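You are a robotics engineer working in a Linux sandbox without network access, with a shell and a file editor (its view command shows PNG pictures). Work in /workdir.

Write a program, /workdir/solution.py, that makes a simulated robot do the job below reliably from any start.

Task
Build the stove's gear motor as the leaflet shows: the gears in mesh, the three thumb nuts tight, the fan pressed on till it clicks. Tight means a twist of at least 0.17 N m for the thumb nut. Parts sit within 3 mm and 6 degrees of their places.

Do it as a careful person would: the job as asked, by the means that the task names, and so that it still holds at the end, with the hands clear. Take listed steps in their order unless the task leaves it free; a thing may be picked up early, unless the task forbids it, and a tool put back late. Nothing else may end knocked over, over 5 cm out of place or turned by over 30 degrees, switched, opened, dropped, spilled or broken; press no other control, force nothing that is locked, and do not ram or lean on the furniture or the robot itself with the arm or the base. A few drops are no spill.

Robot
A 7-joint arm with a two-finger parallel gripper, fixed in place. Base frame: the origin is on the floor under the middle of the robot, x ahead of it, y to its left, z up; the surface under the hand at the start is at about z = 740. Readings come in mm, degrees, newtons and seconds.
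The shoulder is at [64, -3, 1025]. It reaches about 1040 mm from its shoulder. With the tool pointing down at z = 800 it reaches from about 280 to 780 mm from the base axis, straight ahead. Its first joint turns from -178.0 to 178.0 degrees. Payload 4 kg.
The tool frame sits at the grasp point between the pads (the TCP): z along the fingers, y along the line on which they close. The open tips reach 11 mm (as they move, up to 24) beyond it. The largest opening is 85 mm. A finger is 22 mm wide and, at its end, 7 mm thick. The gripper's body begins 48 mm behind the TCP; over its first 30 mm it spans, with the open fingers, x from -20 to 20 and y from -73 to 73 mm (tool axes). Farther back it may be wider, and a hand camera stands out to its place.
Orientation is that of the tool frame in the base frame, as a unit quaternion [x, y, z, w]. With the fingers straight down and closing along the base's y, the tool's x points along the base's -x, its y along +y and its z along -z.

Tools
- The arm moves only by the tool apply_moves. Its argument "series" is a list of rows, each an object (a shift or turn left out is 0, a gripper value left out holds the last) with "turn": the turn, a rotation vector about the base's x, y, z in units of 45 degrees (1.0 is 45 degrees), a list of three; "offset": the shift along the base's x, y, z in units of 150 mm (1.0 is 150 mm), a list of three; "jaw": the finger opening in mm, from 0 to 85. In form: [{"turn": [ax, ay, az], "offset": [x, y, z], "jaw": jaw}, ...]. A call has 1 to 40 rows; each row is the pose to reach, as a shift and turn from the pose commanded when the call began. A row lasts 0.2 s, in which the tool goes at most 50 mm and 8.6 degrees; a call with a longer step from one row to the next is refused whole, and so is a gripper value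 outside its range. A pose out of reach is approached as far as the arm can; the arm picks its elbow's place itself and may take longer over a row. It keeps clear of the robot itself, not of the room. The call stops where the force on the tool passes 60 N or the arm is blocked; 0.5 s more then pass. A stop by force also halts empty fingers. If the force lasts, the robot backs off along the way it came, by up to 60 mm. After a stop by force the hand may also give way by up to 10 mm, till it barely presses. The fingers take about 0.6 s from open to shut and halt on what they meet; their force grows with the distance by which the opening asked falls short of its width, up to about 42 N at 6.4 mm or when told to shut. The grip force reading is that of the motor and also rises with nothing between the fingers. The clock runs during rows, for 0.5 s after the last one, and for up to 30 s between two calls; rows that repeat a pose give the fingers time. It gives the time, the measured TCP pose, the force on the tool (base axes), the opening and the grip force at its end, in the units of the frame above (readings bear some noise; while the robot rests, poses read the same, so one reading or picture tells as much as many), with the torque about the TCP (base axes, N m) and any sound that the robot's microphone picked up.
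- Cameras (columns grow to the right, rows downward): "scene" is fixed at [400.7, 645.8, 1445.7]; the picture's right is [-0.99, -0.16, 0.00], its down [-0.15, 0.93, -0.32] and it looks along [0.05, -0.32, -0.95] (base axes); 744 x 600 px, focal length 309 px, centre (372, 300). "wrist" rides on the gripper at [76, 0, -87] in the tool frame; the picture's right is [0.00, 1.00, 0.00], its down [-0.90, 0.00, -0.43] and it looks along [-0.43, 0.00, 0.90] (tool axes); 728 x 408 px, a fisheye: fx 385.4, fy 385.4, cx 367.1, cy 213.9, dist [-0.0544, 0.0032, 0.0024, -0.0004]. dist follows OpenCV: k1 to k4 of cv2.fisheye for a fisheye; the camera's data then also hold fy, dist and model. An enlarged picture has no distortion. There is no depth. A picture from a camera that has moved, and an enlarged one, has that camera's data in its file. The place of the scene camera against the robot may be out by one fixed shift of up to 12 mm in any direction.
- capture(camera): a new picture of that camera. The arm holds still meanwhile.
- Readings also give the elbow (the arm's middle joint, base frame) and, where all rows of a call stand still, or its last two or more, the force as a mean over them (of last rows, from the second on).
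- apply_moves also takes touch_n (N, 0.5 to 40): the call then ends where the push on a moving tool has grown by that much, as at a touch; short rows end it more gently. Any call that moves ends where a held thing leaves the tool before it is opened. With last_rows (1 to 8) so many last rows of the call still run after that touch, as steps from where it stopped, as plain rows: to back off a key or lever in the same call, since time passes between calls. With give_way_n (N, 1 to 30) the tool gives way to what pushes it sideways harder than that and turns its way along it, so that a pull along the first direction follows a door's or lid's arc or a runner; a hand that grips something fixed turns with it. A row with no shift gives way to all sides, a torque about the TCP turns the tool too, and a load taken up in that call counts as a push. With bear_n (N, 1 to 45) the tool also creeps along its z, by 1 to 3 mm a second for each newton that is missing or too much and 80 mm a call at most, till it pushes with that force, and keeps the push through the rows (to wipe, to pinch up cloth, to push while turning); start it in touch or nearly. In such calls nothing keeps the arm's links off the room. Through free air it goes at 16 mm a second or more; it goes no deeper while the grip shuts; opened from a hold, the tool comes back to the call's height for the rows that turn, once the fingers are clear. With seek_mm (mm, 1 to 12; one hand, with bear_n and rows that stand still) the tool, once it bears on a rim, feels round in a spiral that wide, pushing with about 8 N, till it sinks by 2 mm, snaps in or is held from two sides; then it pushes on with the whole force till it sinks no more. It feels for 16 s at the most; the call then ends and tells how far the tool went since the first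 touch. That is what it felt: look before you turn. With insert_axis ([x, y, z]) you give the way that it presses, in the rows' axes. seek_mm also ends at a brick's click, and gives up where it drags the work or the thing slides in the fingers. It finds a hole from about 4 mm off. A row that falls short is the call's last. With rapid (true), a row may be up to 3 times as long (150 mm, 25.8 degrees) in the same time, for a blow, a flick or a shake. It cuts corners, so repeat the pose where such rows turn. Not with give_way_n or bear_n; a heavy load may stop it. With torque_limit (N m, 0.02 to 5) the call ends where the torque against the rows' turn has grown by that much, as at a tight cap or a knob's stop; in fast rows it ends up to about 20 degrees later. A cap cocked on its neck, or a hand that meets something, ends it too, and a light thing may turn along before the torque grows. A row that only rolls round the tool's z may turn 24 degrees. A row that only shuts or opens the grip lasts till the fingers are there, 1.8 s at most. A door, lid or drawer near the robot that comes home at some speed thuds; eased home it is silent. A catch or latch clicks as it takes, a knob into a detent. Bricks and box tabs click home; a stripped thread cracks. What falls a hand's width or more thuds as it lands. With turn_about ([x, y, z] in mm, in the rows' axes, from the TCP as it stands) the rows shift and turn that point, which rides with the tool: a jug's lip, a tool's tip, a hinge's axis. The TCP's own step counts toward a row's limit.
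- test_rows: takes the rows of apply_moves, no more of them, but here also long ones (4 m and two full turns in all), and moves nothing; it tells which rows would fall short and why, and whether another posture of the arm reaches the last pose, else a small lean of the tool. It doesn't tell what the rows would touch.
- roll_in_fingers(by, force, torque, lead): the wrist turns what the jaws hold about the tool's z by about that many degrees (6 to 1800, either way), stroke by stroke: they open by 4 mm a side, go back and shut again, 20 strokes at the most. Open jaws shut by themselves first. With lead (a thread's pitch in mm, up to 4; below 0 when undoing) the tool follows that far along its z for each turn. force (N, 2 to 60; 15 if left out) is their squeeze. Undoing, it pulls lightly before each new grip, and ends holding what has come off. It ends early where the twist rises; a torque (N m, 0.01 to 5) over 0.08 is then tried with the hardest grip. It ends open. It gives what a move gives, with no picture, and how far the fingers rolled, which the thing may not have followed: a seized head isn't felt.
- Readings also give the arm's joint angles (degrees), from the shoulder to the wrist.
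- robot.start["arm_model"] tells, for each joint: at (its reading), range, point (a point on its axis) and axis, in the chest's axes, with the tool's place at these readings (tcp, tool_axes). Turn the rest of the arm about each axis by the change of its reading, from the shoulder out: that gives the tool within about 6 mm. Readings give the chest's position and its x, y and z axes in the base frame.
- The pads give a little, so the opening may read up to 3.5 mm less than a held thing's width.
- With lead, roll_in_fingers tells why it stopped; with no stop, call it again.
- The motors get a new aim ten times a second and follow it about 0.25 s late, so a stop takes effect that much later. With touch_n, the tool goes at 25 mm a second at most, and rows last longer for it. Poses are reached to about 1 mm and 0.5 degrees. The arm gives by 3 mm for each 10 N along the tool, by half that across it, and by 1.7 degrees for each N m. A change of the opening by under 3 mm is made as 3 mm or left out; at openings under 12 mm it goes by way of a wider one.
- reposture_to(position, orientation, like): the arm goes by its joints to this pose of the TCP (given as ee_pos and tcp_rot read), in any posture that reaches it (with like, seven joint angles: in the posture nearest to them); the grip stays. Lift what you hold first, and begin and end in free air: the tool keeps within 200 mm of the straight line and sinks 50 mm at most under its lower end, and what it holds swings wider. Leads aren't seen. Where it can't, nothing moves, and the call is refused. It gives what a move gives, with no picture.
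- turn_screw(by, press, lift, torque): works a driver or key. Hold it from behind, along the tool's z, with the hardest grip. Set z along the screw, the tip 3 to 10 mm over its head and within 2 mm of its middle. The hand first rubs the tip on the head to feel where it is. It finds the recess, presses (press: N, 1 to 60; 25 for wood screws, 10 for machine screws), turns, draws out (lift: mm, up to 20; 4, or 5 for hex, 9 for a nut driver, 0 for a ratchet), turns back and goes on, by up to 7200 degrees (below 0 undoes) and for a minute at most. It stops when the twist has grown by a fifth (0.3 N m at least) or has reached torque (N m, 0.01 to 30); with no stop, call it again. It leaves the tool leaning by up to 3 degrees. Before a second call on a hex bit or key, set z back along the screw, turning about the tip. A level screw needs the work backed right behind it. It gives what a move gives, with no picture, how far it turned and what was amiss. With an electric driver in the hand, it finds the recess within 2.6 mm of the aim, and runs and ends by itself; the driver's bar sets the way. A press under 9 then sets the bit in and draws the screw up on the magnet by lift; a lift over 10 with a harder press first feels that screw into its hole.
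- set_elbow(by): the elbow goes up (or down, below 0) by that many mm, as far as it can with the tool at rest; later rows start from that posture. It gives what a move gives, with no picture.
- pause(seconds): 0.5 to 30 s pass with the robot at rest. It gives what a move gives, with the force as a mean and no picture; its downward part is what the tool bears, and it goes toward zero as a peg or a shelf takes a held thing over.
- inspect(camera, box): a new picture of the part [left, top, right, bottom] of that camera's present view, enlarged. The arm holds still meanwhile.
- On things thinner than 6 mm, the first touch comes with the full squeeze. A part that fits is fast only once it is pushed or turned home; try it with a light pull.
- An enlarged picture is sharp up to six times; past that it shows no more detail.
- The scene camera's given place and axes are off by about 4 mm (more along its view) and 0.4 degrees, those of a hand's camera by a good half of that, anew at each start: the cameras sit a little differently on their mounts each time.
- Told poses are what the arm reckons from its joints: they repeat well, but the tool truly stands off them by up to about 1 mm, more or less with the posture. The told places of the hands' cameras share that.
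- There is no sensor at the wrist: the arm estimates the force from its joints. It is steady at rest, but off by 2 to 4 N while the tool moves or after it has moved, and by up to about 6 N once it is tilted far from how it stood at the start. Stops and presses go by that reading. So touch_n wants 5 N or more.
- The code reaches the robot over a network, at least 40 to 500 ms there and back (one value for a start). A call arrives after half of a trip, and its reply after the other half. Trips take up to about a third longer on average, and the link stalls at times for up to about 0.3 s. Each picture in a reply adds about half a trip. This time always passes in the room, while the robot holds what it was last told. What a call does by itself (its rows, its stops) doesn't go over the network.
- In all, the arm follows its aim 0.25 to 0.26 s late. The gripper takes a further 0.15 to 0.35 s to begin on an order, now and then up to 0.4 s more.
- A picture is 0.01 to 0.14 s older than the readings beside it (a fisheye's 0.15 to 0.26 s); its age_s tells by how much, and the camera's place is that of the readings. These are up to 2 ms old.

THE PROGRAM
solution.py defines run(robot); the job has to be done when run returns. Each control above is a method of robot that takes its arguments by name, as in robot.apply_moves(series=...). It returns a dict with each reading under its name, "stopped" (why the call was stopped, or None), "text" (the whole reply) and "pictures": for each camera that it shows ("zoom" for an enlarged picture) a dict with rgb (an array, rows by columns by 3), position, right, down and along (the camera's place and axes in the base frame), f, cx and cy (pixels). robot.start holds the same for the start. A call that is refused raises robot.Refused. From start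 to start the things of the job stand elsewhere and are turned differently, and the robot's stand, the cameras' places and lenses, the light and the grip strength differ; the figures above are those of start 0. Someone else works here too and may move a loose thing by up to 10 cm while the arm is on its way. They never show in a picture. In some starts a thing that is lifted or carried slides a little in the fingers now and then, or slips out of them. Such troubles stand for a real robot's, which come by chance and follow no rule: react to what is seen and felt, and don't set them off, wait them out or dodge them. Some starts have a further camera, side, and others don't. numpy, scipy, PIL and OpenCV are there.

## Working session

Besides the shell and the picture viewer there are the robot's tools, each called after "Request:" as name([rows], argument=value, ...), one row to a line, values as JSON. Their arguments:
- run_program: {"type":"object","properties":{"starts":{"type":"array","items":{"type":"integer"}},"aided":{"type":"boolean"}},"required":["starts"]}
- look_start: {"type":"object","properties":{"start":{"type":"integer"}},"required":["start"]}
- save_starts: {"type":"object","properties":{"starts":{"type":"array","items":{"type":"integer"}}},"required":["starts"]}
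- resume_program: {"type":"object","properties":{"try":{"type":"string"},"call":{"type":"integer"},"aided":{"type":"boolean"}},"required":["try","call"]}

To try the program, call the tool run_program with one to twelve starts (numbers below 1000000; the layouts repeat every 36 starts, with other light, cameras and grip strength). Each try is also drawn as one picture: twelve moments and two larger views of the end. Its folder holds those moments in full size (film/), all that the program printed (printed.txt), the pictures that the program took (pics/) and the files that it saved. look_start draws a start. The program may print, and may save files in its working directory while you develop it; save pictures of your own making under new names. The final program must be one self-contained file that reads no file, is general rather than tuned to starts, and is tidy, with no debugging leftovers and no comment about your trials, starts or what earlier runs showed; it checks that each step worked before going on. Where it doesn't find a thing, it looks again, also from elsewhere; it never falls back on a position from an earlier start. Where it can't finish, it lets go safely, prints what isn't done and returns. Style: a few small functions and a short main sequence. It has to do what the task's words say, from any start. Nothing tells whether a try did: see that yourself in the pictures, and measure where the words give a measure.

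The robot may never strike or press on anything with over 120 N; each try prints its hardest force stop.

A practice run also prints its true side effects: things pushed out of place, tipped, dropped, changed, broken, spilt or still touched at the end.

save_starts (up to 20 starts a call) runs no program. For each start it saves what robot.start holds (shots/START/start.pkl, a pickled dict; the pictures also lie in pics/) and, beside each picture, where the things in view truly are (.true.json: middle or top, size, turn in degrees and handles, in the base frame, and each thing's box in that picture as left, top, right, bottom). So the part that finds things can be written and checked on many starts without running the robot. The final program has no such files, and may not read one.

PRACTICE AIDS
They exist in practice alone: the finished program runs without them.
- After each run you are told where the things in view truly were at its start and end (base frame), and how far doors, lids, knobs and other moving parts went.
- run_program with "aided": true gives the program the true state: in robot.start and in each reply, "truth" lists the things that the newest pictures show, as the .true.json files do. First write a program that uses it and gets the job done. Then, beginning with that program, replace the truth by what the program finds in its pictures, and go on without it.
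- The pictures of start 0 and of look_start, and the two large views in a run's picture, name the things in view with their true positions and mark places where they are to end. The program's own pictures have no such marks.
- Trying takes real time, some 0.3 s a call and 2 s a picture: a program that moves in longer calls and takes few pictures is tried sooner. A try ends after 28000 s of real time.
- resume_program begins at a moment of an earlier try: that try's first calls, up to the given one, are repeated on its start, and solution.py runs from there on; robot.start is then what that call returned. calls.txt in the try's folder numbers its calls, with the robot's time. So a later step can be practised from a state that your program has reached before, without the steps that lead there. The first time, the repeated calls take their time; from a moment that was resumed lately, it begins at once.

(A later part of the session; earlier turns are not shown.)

```bash
cd /workdir; sed -n 300,560p src/80_job.py; cat src/10_math.py src/20_shape.py | head -190
```

```text
        where(arm, goal, 'above')  #dev
        arm.go(moved(goal, -Z * 3), mm=2.5, touch_n=9, rest=1)
        where(arm, goal, 'lowered')  #dev
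        high = arm.pose[2, 3] - goal[2, 3]
        if high < drop - 0.5 or last:
            break
        held = moved(held, goal[2, :3] * -max(0, high - drop))
        arm.go(moved(arm.pose, Z * 13), mm=8)
    work_down(arm, step, held, goal)
    part.pose = arm.pose @ held
    return base


def work_down(arm, step, held, goal):
    """Gets a part that has stopped short on down: turns a gear till its teeth mesh, else feels for the way."""
    twists, forces = [11, 22, -11, -22, 5, -5] * step.meshes, [12, 17, 22]
    while (high := arm.pose[2, 3] - goal[2, 3]) > step.slack:
        if twists and high < 10:
            twisted = goal @ held @ turn(Z * twists.pop(0)) @ inverse(held)
            arm.go(moved(arm.pose, Z * 3.5), moved(twisted, Z * (high + 3.5)), mm=3, degrees=5, rest=1)
            arm.go(moved(twisted, -Z * 3), mm=2, touch_n=10, rest=1)
            where(arm, goal, 'twisted')  #dev
        elif forces:
            arm.rows([arm.pose] * 10, bear_n=forces.pop(0), seek_mm=2.5, insert_axis=[0, 0, -1])
            where(arm, goal, 'sought')  #dev
        elif high > step.slack + 4:
            raise Trouble(f"the {step.kind.name} did not go down")
        else:
            break


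def press_home(arm, bench, part, step, base):
    """Presses on the part's top with the shut fingertips, till it clicks or is down."""
    arm.rows([arm.pose] * 4, bear_n=15)
    let_go(arm)
    tips = Grip((0, 0, part.kind.shape.high[2]), 0, 0, 0)
    _, tool = Mover(bench, part).best_tool(tips, turnings(BUSH, base @ shift(*step.seat)), 25)
    if tool is None:
        raise Trouble(f"there is no room to press the {part.kind.name}")
    arm.travel(moved(tool, Z * 22), bench.lift_needed((arm.jaw, 0), ceiling=TABLE), 0)
    arm.grip(0)
    arm.trim(moved(tool, Z * 15))
    arm.go(tool, mm=2.5, touch_n=8, rest=1)
    log('  touch', arm.pose[2, 3] - tool[2, 3])  #dev
    for force in (20, 32, 45):
        if not arm.heard:
            arm.rows([arm.pose] * 8, bear_n=force)
            log('  pressed', force, arm.pose[:3, 3] - tool[:3, 3], arm.reply['wrist_force'][2], tail(arm))  #dev
    if not arm.heard:
        arm.go(moved(arm.pose, -Z * 3), mm=1, rest=5)
        log('  pushed', arm.pose[:3, 3] - tool[:3, 3], arm.reply['wrist_force'][2], arm.reply['stopped'], tail(arm))  #dev
    arm.go(moved(arm.pose, Z * 45), mm=10)
    if part.kind is FAN and not arm.heard:
        raise Trouble("the fan did not click")


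def tighten(arm, *_):
    """Rolls the nut down its stud till the twist is well over what is asked, then gives it a last firm turn."""
    z = arm.pose[2, 3]  #dev
    for _ in range(5):
        stopped = arm.call("roll_in_fingers", by=1800, lead=1.0, torque=0.27, force=15)["stopped"]
        log('  roll', arm.pose[2, 3] - z, arm.jaw, tail(arm))  #dev
        if stopped:
            break
    if "rose to the torque" not in (stopped or ""):
        raise Trouble("the nut did not come tight")
    arm.grip(0)
    t0 = arm.reply['ft_torque'][2]  #dev
    arm.go(arm.pose @ turn(Z * 9), degrees=3)
    log('  last turn', t0, arm.reply['ft_torque'][2], arm.reply['grasp_force'])  #dev
    let_go(arm)


def release(arm, *_):
    let_go(arm)


class Step:
    """A part's seat on the base, the height of its foot when it first meets what takes it, and how it is finished off.

    slack is how far above its seat it may stop before that; most_lean, how far the hand may lean.
    """

    def __init__(self, kind, seat, entry, finish=release, slack=3, most_lean=38, meshes=False):
        self.kind, self.seat, self.drop = kind, np.array(seat, float), entry - seat[2]
        self.finish, self.slack, self.most_lean, self.meshes = finish, slack, most_lean, meshes

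    def offset(self, bench, part):
        """How far the part is to the side of its seat."""
        return np.linalg.norm((carry(inverse(bench.base) @ part.pose, 0 * Z) - self.seat)[:2])

    def allows(self, grip):
        return abs(grip.lean) <= self.most_lean and not grip.cant and not (grip.aside and self.finish is tighten)


STEPS = [Step(BUSH, (0, 0, 0), 8, press_home, 7.5, 15), Step(OUTPUT, (0, 0, 2), 14.6),
         Step(BRASS, (POSTS[0], 0, 14), 57, meshes=True), Step(NYLON, (POSTS[1], 0, 23), 57, meshes=True),
         *[Step(SLEEVE, (x, y, 0), top) for x, y, top in STUDS],
         Step(TOP, (0, 0, 51), 102), Step(ROTOR, (MOTOR, 0, 31), 60, meshes=True),
         Step(COIL, (MOTOR, 0, 65), 111), Step(BRIDGE, (MOTOR, 0, 59), 102),
         # The nuts on the bridge come first: they hold the motor's parts down while the third is tightened.
         *[Step(NUT, (x, y, z), top, tighten, top - z - 0.5, 0) for (x, y, top), z in zip(STUDS[::-1], (93.5, 93.5, 59))],
         Step(FAN, (MOTOR, 0, 101.6), 110.4, press_home, 8.3, 15)]


def seen_on_seat(bench, part, step, base, views):
    """The part's best fit on its seat, or anywhere above it where it could have stuck."""
    kind, seat = part.kind, seat_for(step, base, part.pose)
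    views = [view.behind(bench.things(part)) for view in views]
    yaws = np.arange(0, kind.period, max(5, kind.period / 6)) if 0 < kind.period < 180 else [0]
    spread = 0.25, 0.25, 3, 0.3, 0.3, 5 if kind.period < 180 else 0.3
    fits = [Fit(views, kind.shape, moved(seat, Z * up) @ turn(Z * yaw), seat, spread)
            for up in np.arange(0, step.drop + 2, 3.5) for yaw in yaws]
    return max(fits, key=lambda fit: fit.share)


def check_seated(arm, bench, part, step, base):
    """Looks whether the part sits in its seat, and if so takes it off the list of loose parts."""
    kind, seat = part.kind, seat_for(step, base, part.pose)
    view = arm.picture(carry(seat, kind.middle), max(45, kind.size / 2 + 12))
    shot('seated', view, arm, bench, kind=kind.name, pose=seat, base=base)  #dev
    fit = seen_on_seat(bench, part, step, base, [view])
    if fit.share < 0.4 or abs(fit.pose[2, 3] - seat[2, 3]) > 2:
        log(' seated?', fit.share, fit.pose[2, 3] - seat[2, 3])  #dev
        base = bench.base
        fit = seen_on_seat(bench, part, step, base, look_round(arm, bench, seat[:3, 3], 270))
    part.pose, part.views = bench.base @ inverse(base) @ fit.pose, []
    log(' seated share', fit.share, 'off', fit.pose[2, 3] - seat[2, 3], truly(part))  #dev
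    if fit.share < 0.33 or abs(fit.pose[2, 3] - seat[2, 3]) > 2.2:
        raise Trouble(f"the {kind.name} does not show in its seat")
    bench.loose.remove(part)
    bench.fitted.append(part)


def make_room(arm, bench, part):
    """For a part that cannot be taken: sets a neighbour aside, or else pushes the part itself into the open."""
    def gap(other):
        return other.kind.shape.distance(carry(inverse(other.pose) @ part.pose, part.kind.shape.hull)).min()

    bench.shunned.append((part.kind.shape, part.pose, 45))
    for other in sorted(bench.loose, key=gap):
        if other is not part and gap(other) < 45 and Mover(bench, other).to_rest():
            log(' in the way', other.kind.name)  #dev
            return attempt(arm, bench, other)
    path = Mover(bench, part).to_push()
    if path is None:
        raise Trouble(f"there is no way to take the {part.kind.name}")
    log(' push', part.kind.name, path[1][:3, 3], path[2][:3, 3])  #dev
    arm.travel(path[0], bench.lift_needed((arm.jaw, 0)), 0)
    if not arm.go(path[1], mm=4, touch_n=9):
        arm.go(path[2], mm=3, touch_n=12)
    part.pose = moved(part.pose, (arm.pose - path[1])[:3, 3] * (1, 1, 0))
    arm.go(arm.pose @ shift(0, 0, -40), mm=10)


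def move(arm, bench, part, step):
    """Brings the part to the step's seat; or else, or with no step, to a free place where it can be taken better."""
    mover = Mover(bench, part)
    direct = step and mover.to_seat(step)
    plan = direct or mover.to_rest()
    if plan is None:
        return make_room(arm, bench, part)
    grip, start, end = plan
    bench.tried.append(start)
    held, base = pick(arm, bench, part, grip, start), bench.base
    if part.kind.flips and (end @ held)[2, 2] < 0:
        held = part.kind.flipped(held)
    try:
        if not direct:
            return set_down(arm, bench, part, held, end)
        if step.finish is release or step.offset(bench, part) > 2.5:
            base = insert(arm, bench, part, held, step, end)
    except Trouble:
        part.pose = arm.pose @ held
        if arm.holds:
            log('  putting back')  #dev
            set_down(arm, bench, part, held, start, high=True)
        raise
    step.finish(arm, bench, part, step, base)
    check_seated(arm, bench, part, step, base)


def attempt(arm, bench, part, step=None):
    """Moves the part, and unless it then sits in its seat, looks where it has got to."""
    try:
        move(arm, bench, part, step)
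    except Trouble as trouble:
        log('TROUBLE', trouble, 'jaw', arm.jaw, 'at', arm.pose[:3, 3], 't', arm.reply['time'])  #dev
        print(f"{trouble}; looking again")
        let_go(arm)
    if part in bench.loose and step and step.offset(bench, part) < 25:
        views = look_round(arm, bench, part.middle, 270)
        fit = seen_on_seat(bench, part, step, bench.base, views)
        log(' on seat?', fit.share, fit.pose[2, 3] - PLATE - step.seat[2])  #dev
        if fit.share > 0.45:
            part.pose, part.views, part.share = fit.pose, views, fit.share
            return
    if part in bench.loose:
        look_again(arm, bench, part)
    settle_doubts(arm, bench)


def clear_site(arm, bench):
    """Sets aside the parts that lie on the base, or so near that the build would hem them in."""
    bench.shunned = [(PLINTH, bench.base, 15)]
    for _ in range(6):
        near = [part for part in bench.loose if part.kind is not STEPS[0].kind
                and PLINTH.nearest(carry(inverse(bench.base), carry(part.pose, part.kind.shape.hull)) * (1, 1, 0) - Z * 10) < 15]
        near = [part for part in near if Mover(bench, part).to_rest()]
        if not near:
            break
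        log('== aside', near[0].kind.name, carry(inverse(bench.base), near[0].middle))  #dev
        attempt(arm, bench, near[0])


def assemble(arm, bench, step):
    """Does one step of the leaflet, in as many attempts as it takes."""
    begin_step(arm, bench, step)  #dev
    done = len(bench.fitted)
    arm.heard, bench.tried, bench.shunned = [], [], []
    for _ in range(15):
        if not any(part.kind is step.kind for part in bench.loose):
            look_for(arm, bench, step.kind, bench.base[:3, 3])
            settle_doubts(arm, bench)
        parts = [part for part in bench.loose if part.kind is step.kind]
        if not parts:
            raise Trouble(f"no {step.kind.name} is to be seen")
        attempt(arm, bench, min(parts, key=lambda part: step.offset(bench, part) / 1000 - abs(part.pose[2, 2])), step)
        if len(bench.fitted) > done:
            return
    raise Trouble(f"the {step.kind.name} could not be put in")


def run(robot):
    arm, left = Arm(robot), list(STEPS)
    try:
        bench = find_base(arm)
        ARM[:] = arm, bench  #dev
        views = survey(arm, bench)
        bench.fixtures, bench.front = find_fixtures(views, bench.base)
        take_stock(bench, views)
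        settle_doubts(arm, bench)
        clear_site(arm, bench)
        while left:
            assemble(arm, bench, left[0])
            left.pop(0)
        print("The gear motor is built.")
    except Trouble as trouble:
        print(f"Stopped: {trouble}. Not done: {', '.join(step.kind.name for step in left)}.")
        log('STOPPED', trouble)  #dev
    with contextlib.suppress(Trouble):
        arm.go(moved(arm.pose, Z * 60))
"""Builds the stove's gear motor.

The hand camera surveys the table, and edge models of the parts are fitted to its pictures. In the leaflet's order,
each part is then taken (and stood up first, if need be), sighted in the fingers, lowered onto its seat by touch,
pressed home or tightened, and looked at again. A part that slips or has been moved is looked for afresh.
"""
import contextlib
import copy
import functools
import itertools

import cv2
import numpy as np
from numpy.lib.stride_tricks import sliding_window_view
from scipy import linalg, ndimage
from scipy.spatial.transform import Rotation


class Trouble(Exception):
    """A step did not work."""


# ---------------------------------------------------------------- frames (mm, degrees)

X, Y, Z = np.eye(3)
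TABLE = 740.0


def unit(v):
    return v / np.maximum(np.linalg.norm(v, axis=-1, keepdims=True), 1e-12)


def frame(rot=np.eye(3), at=(0, 0, 0)):
    pose = np.eye(4)
    pose[:3, :3], pose[:3, 3] = rot, at
    return pose


def shift(x, y, z):
    return frame(at=(x, y, z))


def turn(rotvec):
    return frame(cv2.Rodrigues(np.radians(np.asarray(rotvec, float)))[0])


def inverse(pose):
    return frame(pose[:3, :3].T, -pose[:3, :3].T @ pose[:3, 3])


def carry(pose, points):
    return np.asarray(points, float) @ pose[:3, :3].T + pose[:3, 3]


def moved(pose, by):
    return shift(*by) @ pose


def nudged(pose, x):
    """The pose shifted by x[:3] and turned by x[3:6] along its own axes."""
    return pose @ frame(turn(x[3:6])[:3, :3], x[:3])


def turn_between(a, b):
    """The rotation vector, in the outer frame, that takes pose a's axes to pose b's."""
    return Rotation.from_matrix(b[:3, :3] @ a[:3, :3].T).as_rotvec(degrees=True)


def angle(a, b):
    return np.degrees(np.arccos(np.clip(unit(a) @ unit(b), -1, 1)))


def tilt(pose):
    return angle(pose[:3, 2], Z)


def angle_about(a, b, axis):
    return np.degrees(np.arctan2(np.cross(a, b) @ axis, a @ b - (a @ axis) * (b @ axis)))


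def swing(a, b):
    """The least turn that takes direction a to direction b."""
    axis = np.cross(a, b)
    if np.linalg.norm(axis) < 1e-9:
        axis = np.cross(a, X if abs(a[0]) < 0.9 else Y)
    return turn(unit(axis) * angle(a, b))


def heading(azimuth, elevation=0.0):
    a, e = np.radians([azimuth, elevation])
    return np.array([np.cos(a) * np.cos(e), np.sin(a) * np.cos(e), np.sin(e)])


def bearing(v):
    return np.degrees(np.arctan2(v[1], v[0]))


# ---------------------------------------------------------------- shapes

class Shape:
    """Upright rods (x, y, radius, foot, top) and blocks (x0, x1, y0, y1, z0, z1) with their edges.

    rings (x, y, radius, z) and paths (lists of corners) are further edges on them;
    cores are rods that hide what is behind them but show no clean edge themselves;
    fringes are rods that neither hide nor show, round teeth and blades.
    """

    def __init__(self, rods=(), blocks=(), rings=(), paths=(), cores=(), fringes=(), pitch=1.5):
        self.pitch = pitch
        self.shafts = np.array(rods, float).reshape(-1, 5)
        self.rods = np.array([*rods, *cores], float).reshape(-1, 5)
        self.bulk = np.array([*rods, *cores, *fringes], float).reshape(-1, 5)
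        self.blocks = np.array(blocks, float).reshape(-1, 3, 2)
        rims = [(x, y, r, z) for x, y, r, *ends in rods for z in ends]
        lines = [pair for path in paths for pair in zip(path, path[1:])]
        for block in self.blocks:
            corners = np.array(list(itertools.product(*block)))
            lines += [(a, b) for a, b in itertools.combinations(corners, 2) if (a != b).sum() == 1]
        pieces = [self.ring(*ring) for ring in [*rims, *rings]] + [self.line(*pair) for pair in lines]
        self.points, self.tangents = map(np.vstack, zip(*pieces))
        self.hull = np.vstack([self.points, self.bulk[:, [0, 1, 3]], self.bulk[:, [0, 1, 4]],
                               *[self.ring(x, y, r, z)[0] for x, y, r, *ends in [*cores, *fringes] for z in ends]])
        self.low, self.high = self.hull.min(0), self.hull.max(0)

    def ring(self, x, y, r, z):
        a = np.linspace(0, 2 * np.pi, max(12, int(2 * np.pi * r / self.pitch)), endpoint=False)
        c, s = np.cos(a), np.sin(a)
        return np.c_[x + r * c, y + r * s, z + 0 * a], np.c_[-s, c, 0 * a]

    def line(self, a, b):
        a, b = np.asarray(a, float), np.asarray(b, float)
        n = max(1, int(np.linalg.norm(b - a) / self.pitch))
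        return a + np.outer((np.arange(n) + 0.5) / n, b - a), np.tile(unit(b - a), (n, 1))

    def distance(self, points):
        """How far each point is from the nearest solid; below zero inside."""
        p = points[:, None]
        rods = np.stack([np.linalg.norm(p[..., :2] - self.bulk[:, :2], axis=2) - self.bulk[:, 2],
                         np.maximum(self.bulk[:, 3] - p[..., 2], p[..., 2] - self.bulk[:, 4])], 2)
        blocks = np.maximum(self.blocks[..., 0] - p, p - self.blocks[..., 1])
        return np.hstack([np.linalg.norm(d.clip(0), axis=2) + d.max(2).clip(None, 0) for d in (rods, blocks)]).min(1)

    def nearest(self, points):
        """How near any of the points comes, up to 30 mm."""
        close = points[((points > self.low - 30) & (points < self.high + 30)).all(1)]
        return min(30, self.distance(close).min()) if len(close) else 30

    def hides(self, points, eye, skin=-0.15):
        """Which points have one of the solids, grown by skin, between them and the eye."""
        p, d = points[:, None], (eye - points)[:, None] + 1e-9
        a, b = (self.blocks[..., 0] - skin - p) / d, (self.blocks[..., 1] + skin - p) / d
        by_block = np.minimum(a, b).max(2).clip(0) < np.maximum(a, b).min(2).clip(None, 1)
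        q, flat = p[..., :2] - self.rods[:, :2], (d[..., :2] ** 2).sum(2)
        mid = -(q * d[..., :2]).sum(2) / flat
        half = np.sqrt((mid ** 2 - ((q ** 2).sum(2) - (self.rods[:, 2] + skin) ** 2) / flat).clip(0))
        a, b = (self.rods[:, 3] - skin - p[..., 2]) / d[..., 2], (self.rods[:, 4] + skin - p[..., 2]) / d[..., 2]
        enter = np.maximum(mid - half, np.minimum(a, b)).clip(0)
        leave = np.minimum(mid + half, np.maximum(a, b)).clip(None, 1)
        return by_block.any(1) | (enter < leave).any(1)

    def edges(self, eye, every=1):
        """The edge points that show from the eye, with their tangents."""
        pieces = [(self.points, self.tangents)]
        for x, y, r, foot, top in self.shafts:
            away = np.hypot(eye[0] - x, eye[1] - y)
            if away > 1.5 * r:
                for side in (-1, 1):
                    a = np.arctan2(eye[1] - y, eye[0] - x) + side * np.arccos(r / away)
                    xy = (x + r * np.cos(a), y + r * np.sin(a))
                    pieces.append(self.line((*xy, foot), (*xy, top)))
        points, tangents = (np.vstack(piece)[::every] for piece in zip(*pieces))
        shown = ~self.hides(points, eye)
        return points[shown], tangents[shown]


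def clearance(shape, pose, things):
    """How near the shape, at that pose, comes to the table or to one of the things (shape, pose)."""
    points = carry(pose, shape.hull)
    low, high = points.min(0) - 30, points.max(0) + 30
    gaps = [points[:, 2].min() - TABLE]
    for other, place in things:
        theirs = carry(place, other.hull)
        if (theirs.max(0) > low).all() and (theirs.min(0) < high).all():
            gaps += [other.nearest(carry(inverse(place), points)), shape.nearest(carry(inverse(pose), theirs))]
    return min(gaps)
```

```bash
cd /workdir; cat dev/t30.py; cat dev/build.sh dev/final.sh dev/bg.sh; ls dev; sed -n 1,200p runs/035_start208/calls.txt | grep -n -i -E "left|stop" | head
```

```text
"Monte Carlo: can a fallen part be brought to its seat?"
exec(open('dev/ds.py').read())
rng=np.random.default_rng(int(sys.argv[1])); COUNT=int(sys.argv[2]); ONLY=sys.argv[3].split(',') if len(sys.argv)>3 else None
COM={BUSH:(0,0,8.3),OUTPUT:(0,0,24),BRASS:(0,0,13),NYLON:(0,0,11),SLEEVE:(0,0,25),TOP:(62,0,4),ROTOR:(0,0,38),COIL:(15,0,9),BRIDGE:(0,0,25),NUT:(0,0,8.4),FAN:(0,0,8)}
def settle(kind,rot):
    H=kind.shape.hull-COM[kind]
    for it in range(700):
        P=H@rot.T; w=np.exp(-(P[:,2]-P[:,2].min())/0.05); c=(P*w[:,None]).sum(0)/w.sum()
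        rot=turn(unit(np.cross(c*(1,1,0),Z))*min(0.4,np.hypot(*c[:2])*0.1))[:3,:3]@rot
    return rot
def put(b,part,rot,xy):
    k=part.kind; p=frame(rot)@shift(*-k.middle); p=moved(p,np.r_[xy,-carry(p,k.shape.hull)[:,2].min()])
    for level in (TABLE,BOARD,PLATE):
        q=moved(p,Z*level)
        if clearance(k.shape,moved(q,Z*0.6),b.things(part))>0.1:
            return q if level==TABLE or min(s.distance(carry(inverse(pp),[np.r_[xy,level-1]])).min() for s,pp in b.things(part))<0 else None
runs=[f for f in sorted(glob.glob('runs/02[01]_*/states.pkl'))]
res={}
for n in range(COUNT):
    f=runs[rng.integers(len(runs))]; S=pickle.load(open(f,'rb'))
    c=[i for i in range(len(S)) if not ONLY or STEPS[i].kind.name.split()[0] in ONLY]
    if not c: continue
    i=c[rng.integers(len(c))]; b=bench_of(S[i]); st=STEPS[i]; k=st.kind
    ps=[p for p in b.loose if p.kind is k]
    if not ps: continue
    part=ps[0]; rot=settle(k,Rotation.random(random_state=int(rng.integers(1e9))).as_matrix()); q=None
    for _ in range(30):
        q=put(b,part,rot,part.middle[:2]+rng.normal(0,55,2))
        if q is not None: break
    if q is None: continue
    part.pose=q; hist=[]; t0=time.time(); ok='LOOP'; first=q
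    for _ in range(6):
        m=Mover(b,part); hist.append(f'{tilt(part.pose):.0f}')
        if m.to_seat(st): ok='ok'; break
        pl=m.to_rest()
        if not pl: ok='NONE'; break
        g,s,e=pl; held=inverse(s)@part.pose; new=e@held
        if k.flips and (e@inverse(g.tool))[2,2]*new[2,2]<0: new=k.flipped(new)
        hist.append(f'[{g.lean:.0f},{g.cant},{g.width:.0f}>{tilt(new):.0f}]')
        rot=settle(k,new[:3,:3]); p=frame(rot)@shift(*-k.middle); xy=carry(new,k.middle)[:2]
        lv=BOARD if carry(new,k.shape.hull)[:,2].min()>BOARD-1 else TABLE
        part.pose=moved(p,np.r_[xy,lv-carry(p,k.shape.hull)[:,2].min()])
    res.setdefault(k.name,[]).append(ok=='ok')
    if ok!='ok' or len(hist)>5:
        print(ok,f.split('/')[1],i,k.name,'r',int(np.linalg.norm((part.middle-SHOULDER)[:2])),'at',carry(inverse(b.base),part.middle).round(),' '.join(hist),f'{time.time()-t0:.0f}s',flush=True)
        pickle.dump((f,i,first,part.pose),open('/tmp/fail.pile','ab'))
print({k:f'{sum(v)}/{len(v)}' for k,v in res.items()})
cat src/[1-9]*.py $1 > solution.py; python -c "import ast;ast.parse(open('solution.py').read())"
cat src/[1-9]*.py | grep -v '#dev$' > solution.py
python - <<'P'
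import ast,builtins,re,symtable
src=open('solution.py').read(); tree=ast.parse(src)
top=symtable.symtable(src,'s','exec'); defined={s.get_name() for s in top.get_symbols() if s.is_assigned() or s.is_imported() or s.is_namespace()}
used=set()
def walk(t):
    for s in t.get_symbols():
        if s.is_referenced() and (s.is_global() or t is top): used.add(s.get_name())
        if t.get_type()=='function' and s.is_local() and not s.is_referenced() and s.get_name() not in ('_','.0','self') and not any(s.get_name() in [x.get_name() for x in c.get_symbols()] for c in t.get_children()): print('unused local',t.get_name(),s.get_name())
    for c in t.get_children(): walk(c)
walk(top)
print('undefined',sorted(used-defined-set(dir(builtins)))); print('unused',sorted(defined-used))
attrs={n.attr for n in ast.walk(tree) if isinstance(n,ast.Attribute) and isinstance(n.ctx,ast.Load)}
print('unused attrs',sorted({n.attr for n in ast.walk(tree) if isinstance(n,ast.Attribute) and isinstance(n.ctx,ast.Store)}-attrs), [m.name for c in tree.body if isinstance(c,ast.ClassDef) for m in c.body if isinstance(m,ast.FunctionDef) and m.name not in attrs and m.name[0]!='_'])
print('lines',src.count('\n'),'long',[(i+1,len(l)) for i,l in enumerate(src.split('\n')) if len(l)>135], re.findall(r'truth|pickle|open\(|#dev',src))
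P
# run an eval on a frozen copy, in the background
rm -rf /tmp/ev; mkdir -p /tmp/ev/view; cp -r dev src /tmp/ev/; ln -sfn /workdir/runs /tmp/ev/runs; ln -sfn /workdir/shots /tmp/ev/shots; cd /tmp/ev; nohup sh dev/par.sh "$@" > /tmp/ev/out.txt 2>&1 &
b1.py
b2.py
bg.sh
build.sh
bundle.py
c1.py
c2.py
c3.py
c4.py
c5.py
cal.py
d1.py
d2.py
ds.py
e1.py
e2.py
e3.py
e4.py
e5.py
explib.py
final.sh
final_v1.py
final_v2.py
kinds0.py
m1.py
mont.py
par.sh
r1.py
r2.py
r3.py
r4.py
r5.py
r6.py
t1.py
t10.py
t11.py
t12.py
t13.py
t14.py
t15.py
t16.py
t17.py
t18.py
t19.py
t2.py
t20.py
t21.py
t22.py
t23.py
t24.py
t25.py
t26.py
t27.py
t3.py
t30.py
t31.py
t32.py
t33.py
t34.py
t35.py
t36.py
t37.py
t38.py
t39.py
t4.py
t40.py
t41.py
t42.py
t43.py
t44.py
t45.py
t46.py
t5.py
t6.py
t7.py
t8.py
t9.py
tr.py
tri.py
vw.py
x1.py
x2.py
```

```bash
cd /workdir; cat dev/r3.py; cat dev/r4.py | head -80; cat src/50_spot.py
```

```text
import pickle, time, traceback, os
N={'flanged bush':BUSH,'output gear':OUTPUT,'brass gear':BRASS,'nylon gear':NYLON,'spacer sleeve':SLEEVE,'top plate':TOP,'motor rotor':ROTOR,'motor coil':COIL,'bearing bridge':BRIDGE,'thumb nut':NUT,'cooling fan':FAN}
KN={k.name:k for k in N.values()}
LOG=open('log.txt','w'); DATA={}; STATES=[]; ARM=[]; TRUTH={}; CALLS=[0]
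class Pile:
    def __init__(s,n): s.f=open(n+'.pile','wb')
    def append(s,x): pickle.dump(x,s.f); s.f.flush()
SHOTS,AGAIN=Pile('shots'),Pile('again')
def log(*a):
    def f(v):
        if isinstance(v,(float,np.floating)): return f'{v:.2f}'
        if isinstance(v,(np.ndarray,list)): return '('+' '.join(f'{x:.1f}' if abs(x)>=1 else f'{x:.2f}' for x in np.ravel(v))+')'
        return str(v).replace('the force on the tool changed by as much as was asked','TOUCH').split('; the commanded')[0].replace('stopped in ','')
    LOG.write(' '.join(map(f,a))+'\n'); LOG.flush()
def tail(arm): return ' | '.join(l for l in arm.reply['text'].split('\n') if l.split(':')[0] not in ('time','ee_pos','tcp_rot','wrist_force','ft_torque','grip_width','grasp_force','joint angles','elbow','chest position','chest axes','mean force','truth') and not l.startswith(('joints allow','stopped in')))
def where(arm, goal, tag):
    log(' ', tag, 'off', turn(Z * bearing(goal[:3, 0]))[:3, :3].T @ (arm.pose[:3, 3] - goal[:3, 3]), 'F', arm.reply['wrist_force'][2], 'jaw', arm.jaw, tail(arm))
def DEBUG(*a): pass
def plain(v):
    d=dict(v.__dict__); d['screens']=None; d['rgb']=cv2.imencode('.png',v.rgb)[1]; d['original']=None; return d
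def state(arm,bench):
    return dict(mount=arm.mount,base=bench.base,front=bench.front,slant=bench.slant,fixtures=[p for _,p in bench.fixtures],loose=[(p.kind.name,p.pose) for p in bench.loose],fitted=[(p.kind.name,p.pose) for p in bench.fitted],time=arm.reply['time'],call=CALLS[0])
def note(tag,views):
    if tag=='cal': DATA['cal']=[plain(v) for v in views]
    else:
        if 'survey' not in DATA: DATA['survey']=[plain(v) for v in views]; DATA['base']=ARM[1].base; pickle.dump(DATA,open('data.pkl','wb')); DATA.update(cal=None,survey=None)
        else: AGAIN.append(dict(views=[plain(v) for v in views],state=state(*ARM),truth=TRUTH.get('now')))
def shot(tag,view,arm,bench,**k):
    SHOTS.append(dict(tag=tag,view=plain(view),jaw=arm.jaw,state=state(arm,bench),truth=TRUTH.get('now'),**k))
def truly(part):
    c=[t for t in (TRUTH.get('now') or [])+(TRUTH.get('all') or []) if N.get(t['name']) is part.kind]
    if not c: return ''
    t=min(c,key=lambda t:np.linalg.norm(part.middle-t['centre'])); d=part.middle-t['centre']
    return f"[err {d[0]:.0f} {d[1]:.0f} {d[2]:.0f} t{t['tilt']}]"
def begin_step(arm,bench,step):
    arm.rows([arm.pose]); STATES.append(state(arm,bench)); pickle.dump(STATES,open('states.pkl','wb')); log('== step',STEPS.index(step),step.kind.name,'t',arm.reply['time'],'call',CALLS[0])
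class Spy:
    def __init__(s,robot): s.r=robot
    def __getattr__(s,n):
        a=getattr(s.r,n)
        if n in('start','Refused'): return a
        def call(**k):
            r=a(**k); CALLS[0]+=1
            if n=='inspect' and r.get('truth'): TRUTH['now']=r['truth']; TRUTH['all']=r['truth']+[t for t in TRUTH.get('all',[])][:60]
            if n!='inspect' and r['stopped'] and not any(w in r['stopped'] for w in ('as was asked','left the tool','twist')): log('  STOP call',CALLS[0],n,r['stopped'],'F',r['wrist_force'],'at',r['ee_pos'],'jaw',r['grip_width'],[f.name+':'+str(f.lineno) for f in traceback.extract_stack()[-6:-2]].__str__())
            if 'heard' in r['text'] and n!='inspect': log('  HEARD',[l for l in r['text'].split('\n') if 'heard' in l][0])
            return r
        return call
RESUME=None
real_run=run
def resumed(robot):
    robot.start['pictures']={'wrist':pickle.load(open('/workdir/shots/0/start.pkl','rb'))['pictures']['wrist']}
    arm=Arm(robot); S=pickle.load(open(f'/workdir/runs/{RESUME}/states.pkl','rb')); s=min(S,key=lambda s:abs(s['time']-arm.reply['time']))
    arm.mount=s['mount']; b=Bench(s['base']); b.fixtures=list(zip((PEG_BOARD,PARTS_BOARD,LEAFLET),s['fixtures'])); b.front=s['front']; b.slant=s['slant']; CALLS[0]=s['call']
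    b.loose=[Part(KN[n],p) for n,p in s['loose']]; b.fitted=[Part(KN[n],p) for n,p in s['fitted']]; ARM[:]=arm,b; DATA['survey']=None
    for step in STEPS[len(b.fitted):LAST]: assemble(arm,b,step)
LAST=15
def run(robot):
    DATA['truth']=robot.start.get('truth')
    try: (resumed if RESUME else real_run)(Spy(robot))
    except Exception as e:
        log('Error',traceback.format_exc()[-500:].replace('; the commanded','')); print('FAILED',e)
    import resource; log('END cpu',time.process_time(),'MB',resource.getrusage(0).ru_maxrss//1024)

import pickle, time, traceback, os
N={'flanged bush':BUSH,'output gear':OUTPUT,'brass gear':BRASS,'nylon gear':NYLON,'spacer sleeve':SLEEVE,'top plate':TOP,'motor rotor':ROTOR,'motor coil':COIL,'bearing bridge':BRIDGE,'thumb nut':NUT,'cooling fan':FAN}
KN={k.name:k for k in N.values()}
LOG=open('log.txt','w'); DATA={}; STATES=[]; ARM=[]; TRUTH={}; CALLS=[0]
class Pile:
    def __init__(s,n): s.f=open(n+'.pile','wb')
    def append(s,x): pickle.dump(x,s.f); s.f.flush()
SHOTS,AGAIN=Pile('shots'),Pile('again')
def log(*a):
    def f(v):
        if isinstance(v,(float,np.floating)): return f'{v:.2f}'
        if isinstance(v,(np.ndarray,list)): return '('+' '.join(f'{x:.1f}' if abs(x)>=1 else f'{x:.2f}' for x in np.ravel(v))+')'
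        return str(v).replace('the force on the tool changed by as much as was asked','TOUCH').split('; the commanded')[0].replace('stopped in ','')
    LOG.write(' '.join(map(f,a))+'\n'); LOG.flush()
def tail(arm): return ' | '.join(l for l in arm.reply['text'].split('\n') if l.split(':')[0] not in ('time','ee_pos','tcp_rot','wrist_force','ft_torque','grip_width','grasp_force','joint angles','elbow','chest position','chest axes','mean force','truth') and not l.startswith(('joints allow','stopped in')))
def where(arm, goal, tag):
    log(' ', tag, 'off', turn(Z * bearing(goal[:3, 0]))[:3, :3].T @ (arm.pose[:3, 3] - goal[:3, 3]), 'F', arm.reply['wrist_force'][2], 'jaw', arm.jaw, tail(arm))
def DEBUG(*a): pass
def plain(v):
    d=dict(v.__dict__); d['screens']=None; d['rgb']=cv2.imencode('.png',v.rgb)[1]; d['original']=None; return d
def state(arm,bench):
    return dict(mount=arm.mount,base=bench.base,front=bench.front,slant=bench.slant,fixtures=[p for _,p in bench.fixtures],loose=[(p.kind.name,p.pose) for p in bench.loose],fitted=[(p.kind.name,p.pose) for p in bench.fitted],time=arm.reply['time'],call=CALLS[0])
def note(tag,views):
    if tag=='cal': DATA['cal']=[plain(v) for v in views]
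    else:
        if 'survey' not in DATA: DATA['survey']=[plain(v) for v in views]; DATA['base']=ARM[1].base; pickle.dump(DATA,open('data.pkl','wb')); DATA.update(cal=None,survey=None)
        else: AGAIN.append(dict(views=[plain(v) for v in views],state=state(*ARM),truth=TRUTH.get('now')))
def shot(tag,view,arm,bench,**k):
    SHOTS.append(dict(tag=tag,view=plain(view),jaw=arm.jaw,state=state(arm,bench),truth=TRUTH.get('now'),**k))
def truly(part):
    c=[t for t in (TRUTH.get('now') or [])+(TRUTH.get('all') or []) if N.get(t['name']) is part.kind]
    if not c: return ''
    t=min(c,key=lambda t:np.linalg.norm(part.middle-t['centre'])); d=part.middle-t['centre']
    return f"[err {d[0]:.0f} {d[1]:.0f} {d[2]:.0f} t{t['tilt']}]"
def begin_step(arm,bench,step):
    arm.rows([arm.pose]); STATES.append(state(arm,bench)); pickle.dump(STATES,open('states.pkl','wb')); log('== step',STEPS.index(step),step.kind.name,'t',arm.reply['time'],'call',CALLS[0])
class Spy:
    def __init__(s,robot): s.r=robot
    def __getattr__(s,n):
        a=getattr(s.r,n)
        if n in('start','Refused'): return a
        def call(**k):
            r=a(**k); CALLS[0]+=1
            if n=='inspect' and r.get('truth'): TRUTH['now']=r['truth']; TRUTH['all']=r['truth']+[t for t in TRUTH.get('all',[])][:60]
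            if 'heard' in r['text'] and n!='inspect': log('  HEARD',[l for l in r['text'].split('\n') if 'heard' in l][0])
            return r
        return call
RESUME=None
real_run=run
def resumed(robot):
    robot.start['pictures']={'wrist':pickle.load(open('/workdir/shots/0/start.pkl','rb'))['pictures']['wrist']}
    arm=Arm(robot); S=pickle.load(open(f'/workdir/runs/{RESUME}/states.pkl','rb')); s=min(S,key=lambda s:abs(s['time']-arm.reply['time']))
    arm.mount=s['mount']; b=Bench(s['base']); b.fixtures=list(zip((PEG_BOARD,PARTS_BOARD,LEAFLET),s['fixtures'])); b.front=s['front']; b.slant=s['slant']; CALLS[0]=s['call']
    b.loose=[Part(KN[n],p) for n,p in s['loose']]; b.fitted=[Part(KN[n],p) for n,p in s['fitted']]; ARM[:]=arm,b; DATA['survey']=None
    for step in STEPS[len(b.fitted):LAST]: assemble(arm,b,step)
LAST=15
def run(robot):
    DATA['truth']=robot.start.get('truth')
    try: (resumed if RESUME else real_run)(Spy(robot))
    except Exception as e:
        log('Error',traceback.format_exc()[-500:].replace('; the commanded','')); print('FAILED',e)
    import resource; log('END cpu',time.process_time(),'MB',resource.getrusage(0).ru_maxrss//1024)

RNG=np.random.default_rng(); DROP=[0,0]
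real_insert,real_assemble,real_room=insert,assemble,make_room
def insert(arm,bench,part,held,step,tool):
    if DROP[0]:
        DROP[0]=0
        goal=moved(seat_for(step,bench.base,tool@held)@inverse(held),Z*(step.drop+13)); d=(arm.pose-goal)[:3,3]*(1,1,0)
        left=min(np.linalg.norm(d),RNG.uniform(0,110)); g=moved(goal,unit(d)*left+RNG.normal(0,1.5,3)*(1,1,0))
        g=moved(g,Z*bench.lift_needed((arm.jaw,),part,held,TABLE+35)(g))
        if posture(g) is not None:
            bring(arm,bench,part,held,g); arm.grip(arm.jaw+6); log('  LET FALL',part.kind.name,left,carry(inverse(bench.base),carry(arm.pose@held,part.kind.middle)))
            raise Trouble('let fall')
    return real_insert(arm,bench,part,held,step,tool)
class GiveUp(Exception): pass
def make_room(arm,bench,part):
    try: real_room(arm,bench,part)
    except Trouble as t:

# ---------------------------------------------------------------- finding things

SURE = 0.58  # the share of a part's edges that the pictures bear out where there is no doubt of it


def lattice(xs, ys, step):
    return np.stack(np.meshgrid(np.arange(*xs, step), np.arange(*ys, step), [0.0], indexing="ij"), -1)[:, :, 0]


def laid_flat(view, image, grid):
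    """The image's values at the grid's points; NaN where they don't show."""
    values = cv2.remap(image, view.project(grid).astype(np.float32), None, cv2.INTER_LINEAR)
    return np.where(view.shows(grid.reshape(-1, 3)).reshape(values.shape), values, np.nan)


def best_match(grid, plans, stamps, yaws):
    """The pose at which each stamp's points cover most of its plan, and the product of the shares."""
    axes = np.array([grid[1, 0] - grid[0, 0], grid[0, 1] - grid[0, 0]])
    best = 0, None
    for yaw in yaws:
        score = 1
        for plan, stamp in zip(plans, stamps):
            cells = np.rint(carry(turn(Z * yaw), stamp.reshape(-1, 3)) @ axes.T / (axes[0] @ axes[0])).astype(int)
            kernel = np.zeros([2 * abs(cells).max() + 1] * 2, np.float32)
            np.add.at(kernel, tuple(cells.T + len(kernel) // 2), 1 / len(cells))
            score = score * cv2.filter2D(np.nan_to_num(plan), -1, kernel, borderType=cv2.BORDER_CONSTANT)
        if score.max() > best[0]:
            best = score.max(), shift(*grid.reshape(-1, 3)[score.argmax()]) @ turn(Z * yaw)
    return best


def spot_base(view):
    """How well the picture shows a green plate in a wooden frame, and roughly where, with the robot at its -y."""
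    grid, block = lattice((-400, 1000), (-1000, 1000), 4) + Z * PLATE, lattice((-114, 115), (-70, 71), 4)
    inner = (abs(block) < (92, 54, 1)).all(2)
    smooth = cv2.GaussianBlur(view.rgb, (0, 0), 0.8)
    plans = [laid_flat(view, tinted(smooth, tint), grid) for tint in (green, wooden)]
    score, middle = best_match(grid, plans, [block[inner], block[~inner]], range(0, 180, 4))
    if middle is None:
        return 0, None
    return score, middle @ turn(Z * 180 * (carry(inverse(middle), SHOULDER)[1] > 0)) @ shift(-BASE_MIDDLE, 0, 0)


def base_as_seen(view, rough, yaws=(0,)):
    """The base's pose in one picture, from a pose up to 12 mm off."""
    middle = rough @ shift(BASE_MIDDLE, 0, 0)
    starts = [middle @ shift(*off) @ turn(Z * yaw) @ inverse(middle) @ rough
              for off in lattice((-10, 11), (-10, 11), 5).reshape(-1, 3) for yaw in yaws]
    fits = (Fit([view], BASE, start, middle, (5, 5, 4, 0.02, 0.02, 2), narrowing(3.5)) for start in starts)
    return max(fits, key=lambda fit: fit.share).pose


def calibrate(views, rough):
    """The base's pose and the hand camera's true seat on its mount, from pictures taken all round the base."""
    def place(x):
        return [view.pose @ inverse(moved(nudged(view.told, x[6:12]), play)) @ nudged(base, x[:6])
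                for view, play in zip(views, x[12:].reshape(-1, 3))]

    first = base_as_seen(views[0], rough, (-2, 2))
    base = shift(*first[:2, 3], PLATE) @ turn(Z * bearing(first[:3, 0]))
    plays = [(base - base_as_seen(view, base))[:3, 3] for view in views]
    spread = [8, 8, 0.1, 0.02, 0.02, 4, 2.5, 2.5, 2.5, 0.2, 0.2, 0.2] + [0.3] * (3 * len(views))
    guess = np.r_[np.zeros(12), np.ravel(plays)]
    x = adjust([(view, BASE) for view in views], place, spread, (1.5, 1.5, 1, 1, 0.7, 0.5, 0.5), guess)
    mount = nudged(np.eye(4), x[6:12])
    for view in views:
        view.pose = view.told @ mount
    return nudged(base, x[:6]), mount


def clutter(views, grid, known=()):
    """How thick the edges lie at the grid's points in every picture, leaving out those of the known (shape, pose)."""
    plans = []
    for view in views:
        scale = view.scale(view.eye + view.middle * (view.eye[2] - TABLE) / -view.middle[2])
        slopes = [cv2.Sobel(view.tones(0.35 * scale), -1, *order) * 0.11 * max(scale, 2.3) for order in ((1, 0), (0, 1))]
        power = (slopes[0] ** 2 + slopes[1] ** 2).sum(2)
        told = np.zeros(power.shape, np.uint8)
        for shape, pose in known:
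            rims = carry(pose, shape.hull)
            for u, v in view.project(rims[view.shows(rims)]).astype(int):
                cv2.circle(told, (u, v), int(3.5 * scale), 1, -1)
        plans.append(laid_flat(view, cv2.GaussianBlur(power / (power + 0.16 ** 2) * (1 - told), (0, 0), 4 * scale), grid))
    return np.where(np.isfinite(plans).sum(0) > 1, np.fmin.reduce(plans), 0).astype(np.float32)


def find_fixtures(views, base):
    """The two boards and the leaflet as (shape, pose), and how far the table's edge is in front of the base."""
    grid = carry(base, lattice((-560, 640), (-330, 330), 2))
    grid[..., 2] = BOARD
    busy = clutter(views, grid, [(BASE, base), (PLINTH, base)]).clip(0, 0.15) / 0.15
    yaws, found = bearing(base[:3, 0]) + np.arange(-30, 31, 2), []
    for board in (PEG_BOARD, PARTS_BOARD):
        _, pose = best_match(grid, [busy], [board.points[board.points[:, 2] == 0]], yaws)
        showing = [view for view in views if view.shows(carry(pose, board.points)).mean() > 0.2]
        found.append((board, Fit(showing, board, pose, pose, (5, 5, 0.01, 0.01, 0.01, 3), (5, 4, 3, 2, 1.5, 1)).pose))
    print_area, before = lattice((-200, 201), (0, 25), 4), lattice((-230, 231), (-24, -7), 4)
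    beside = lattice((-250, 251), (0, 25), 4)
    blank = np.vstack([before.reshape(-1, 3), *[beside[abs(beside[..., 0]) > 222]] * 5])
    _, foot = best_match(grid, [busy, 1 - busy], [print_area, blank], yaws)
    found.append((LEAFLET, foot @ shift(0, 0, TABLE - BOARD) @ LEAFLET_LEAN))
    return found, 330 - 2 * np.median(busy[:, :80], 0).argmax()


def tint_share(views, kind, pose):
    shares = []
    for view in views:
        points = carry(pose, kind.flesh)
        u, v = view.project(points[view.shows(points)]).astype(int).T
        shares.extend(tinted(view.rgb[v, u], kind.tint))
    return sum(shares) / (len(shares) + 1)


def best_views(views, spot):
    showing = (view for view in views if view.shows(spot[None], 25)[0])
    return sorted(showing, key=lambda view: angle(spot - view.eye, view.middle))[:3]


def stood_up(kind, pose, level):
    """The pose set upright on that level, with its middle over the same spot."""
    upright = swing(pose[:3, 2], Z) @ pose
    return moved(upright, np.r_[(carry(pose, kind.middle) - carry(upright, kind.middle))[:2], level - upright[2, 3]])


def polished(views, kind, rough):
    """The best fit that a rough pose leads to; one that stands on a level surface is favoured."""
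    reaches, fits = narrowing(kind.size / 16 + 2.2), []
    for pose in kind.phases(rough):
        middle = carry(pose, kind.middle)
        fits.append(Fit(views, kind.shape, pose, shift(*middle), (10, 10, 10, 15, 15, 15), reaches))
        for level in LEVELS:
            if tilt(pose) < 33 and abs(middle[2] - kind.middle[2] - level) < 4 + kind.size / 9:
                upright = stood_up(kind, pose, level)
                fits.append(Fit(views, kind.shape, upright, upright, (10, 10, 0.01, 0.01, 0.01, 15), reaches))
                fits[-1].weight *= 1.08
    return max(fits, key=lambda fit: fit.weight)


def identify(bench, views, spot, thorough, radius=0):
    """The missing part that, at rest over the spot, accounts best for the pictures; or None."""
    views, parts = [view.behind(bench.parts()) for view in best_views(views, spot)], []
    patches = [facing(view, spot, 1, 33 + radius).rgb for view in views]
    for kind in dict.fromkeys(bench.missing()):
        if len(views) < 2 or max(tinted(patch, kind.tint).sum() for patch in patches) < 60:
            continue
        attitudes = kind.attitudes(180 if thorough or kind.period < 20 else 15 if kind is TOP else 30)
        for rough in search(views, kind, spot, max(kind.size / 2 + 8, radius), attitudes):
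            fit = polished(views, kind, rough)
            # Any dark straight edge looks somewhat like a lying sleeve.
            least_share = 0.6 if kind is SLEEVE and abs(fit.pose[2, 2]) < 0.8 else 0.47
            if (fit.share > least_share and fit.crosswise > 0.3 and tint_share(views, kind, fit.pose) > 0.2
                    and bench.admits(kind, fit.pose)):
                parts.append(Part(kind, fit.pose, views, fit.share, fit.weight))
                parts[-1].fit = fit  #dev
    return max(parts, key=lambda part: part.weight, default=None)


def finds_on_table(bench, views, thorough):
    """What seems to lie at the places where the pictures have edges that nothing known accounts for."""
    if not bench.missing():
        return
    grid = bench.grid()
    busy = cv2.GaussianBlur(clutter(views, grid, bench.things()), (0, 0), 3) * bench.before_leaflet(grid)
    for _ in range(45):
        if not bench.missing() or busy.max() < 0.035:
            break
        spot = grid.reshape(-1, 3)[busy.argmax()]
        busy[np.linalg.norm(grid - spot, axis=2) < 20] = 0
        part = identify(bench, views, spot, thorough)
        DEBUG(spot, part, thorough)  #dev
        if part:
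            yield part
        if part and part.share > SURE:
            close = np.linalg.norm(grid - part.middle, axis=2) < part.kind.size / 2 + 30
            busy[close] *= part.kind.shape.distance(carry(inverse(part.pose), grid[close])) > 16


def finds_on_base(bench, views):
    spots = carry(bench.base, list(itertools.product((120, 37, -46), (-41, 41), range(-8, 100, 26))))
    return filter(None, (identify(bench, views, spot, True, 43) for spot in spots if bench.missing()))


def find_parts(bench, views):
    """Adds to the loose parts those of the missing ones that the pictures show: the clearest finds first."""
    rounds = [(finds_on_table(bench, views, False), SURE), (finds_on_table(bench, views, True), 0),
              (finds_on_base(bench, views), SURE)]
    for finds, least_share in rounds[len(bench.missing()) < 3:]:
        unclear = []
        for part in finds:
            (bench.loose if part.share > (0.65 if tilt(part.pose) < 12 else 0.75) else unclear).append(part)
        for part in sorted(unclear, key=lambda part: -part.weight):
            if part.share > least_share and part.kind in bench.missing() and bench.admits(part.kind, part.pose):
                bench.loose.append(part)
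```

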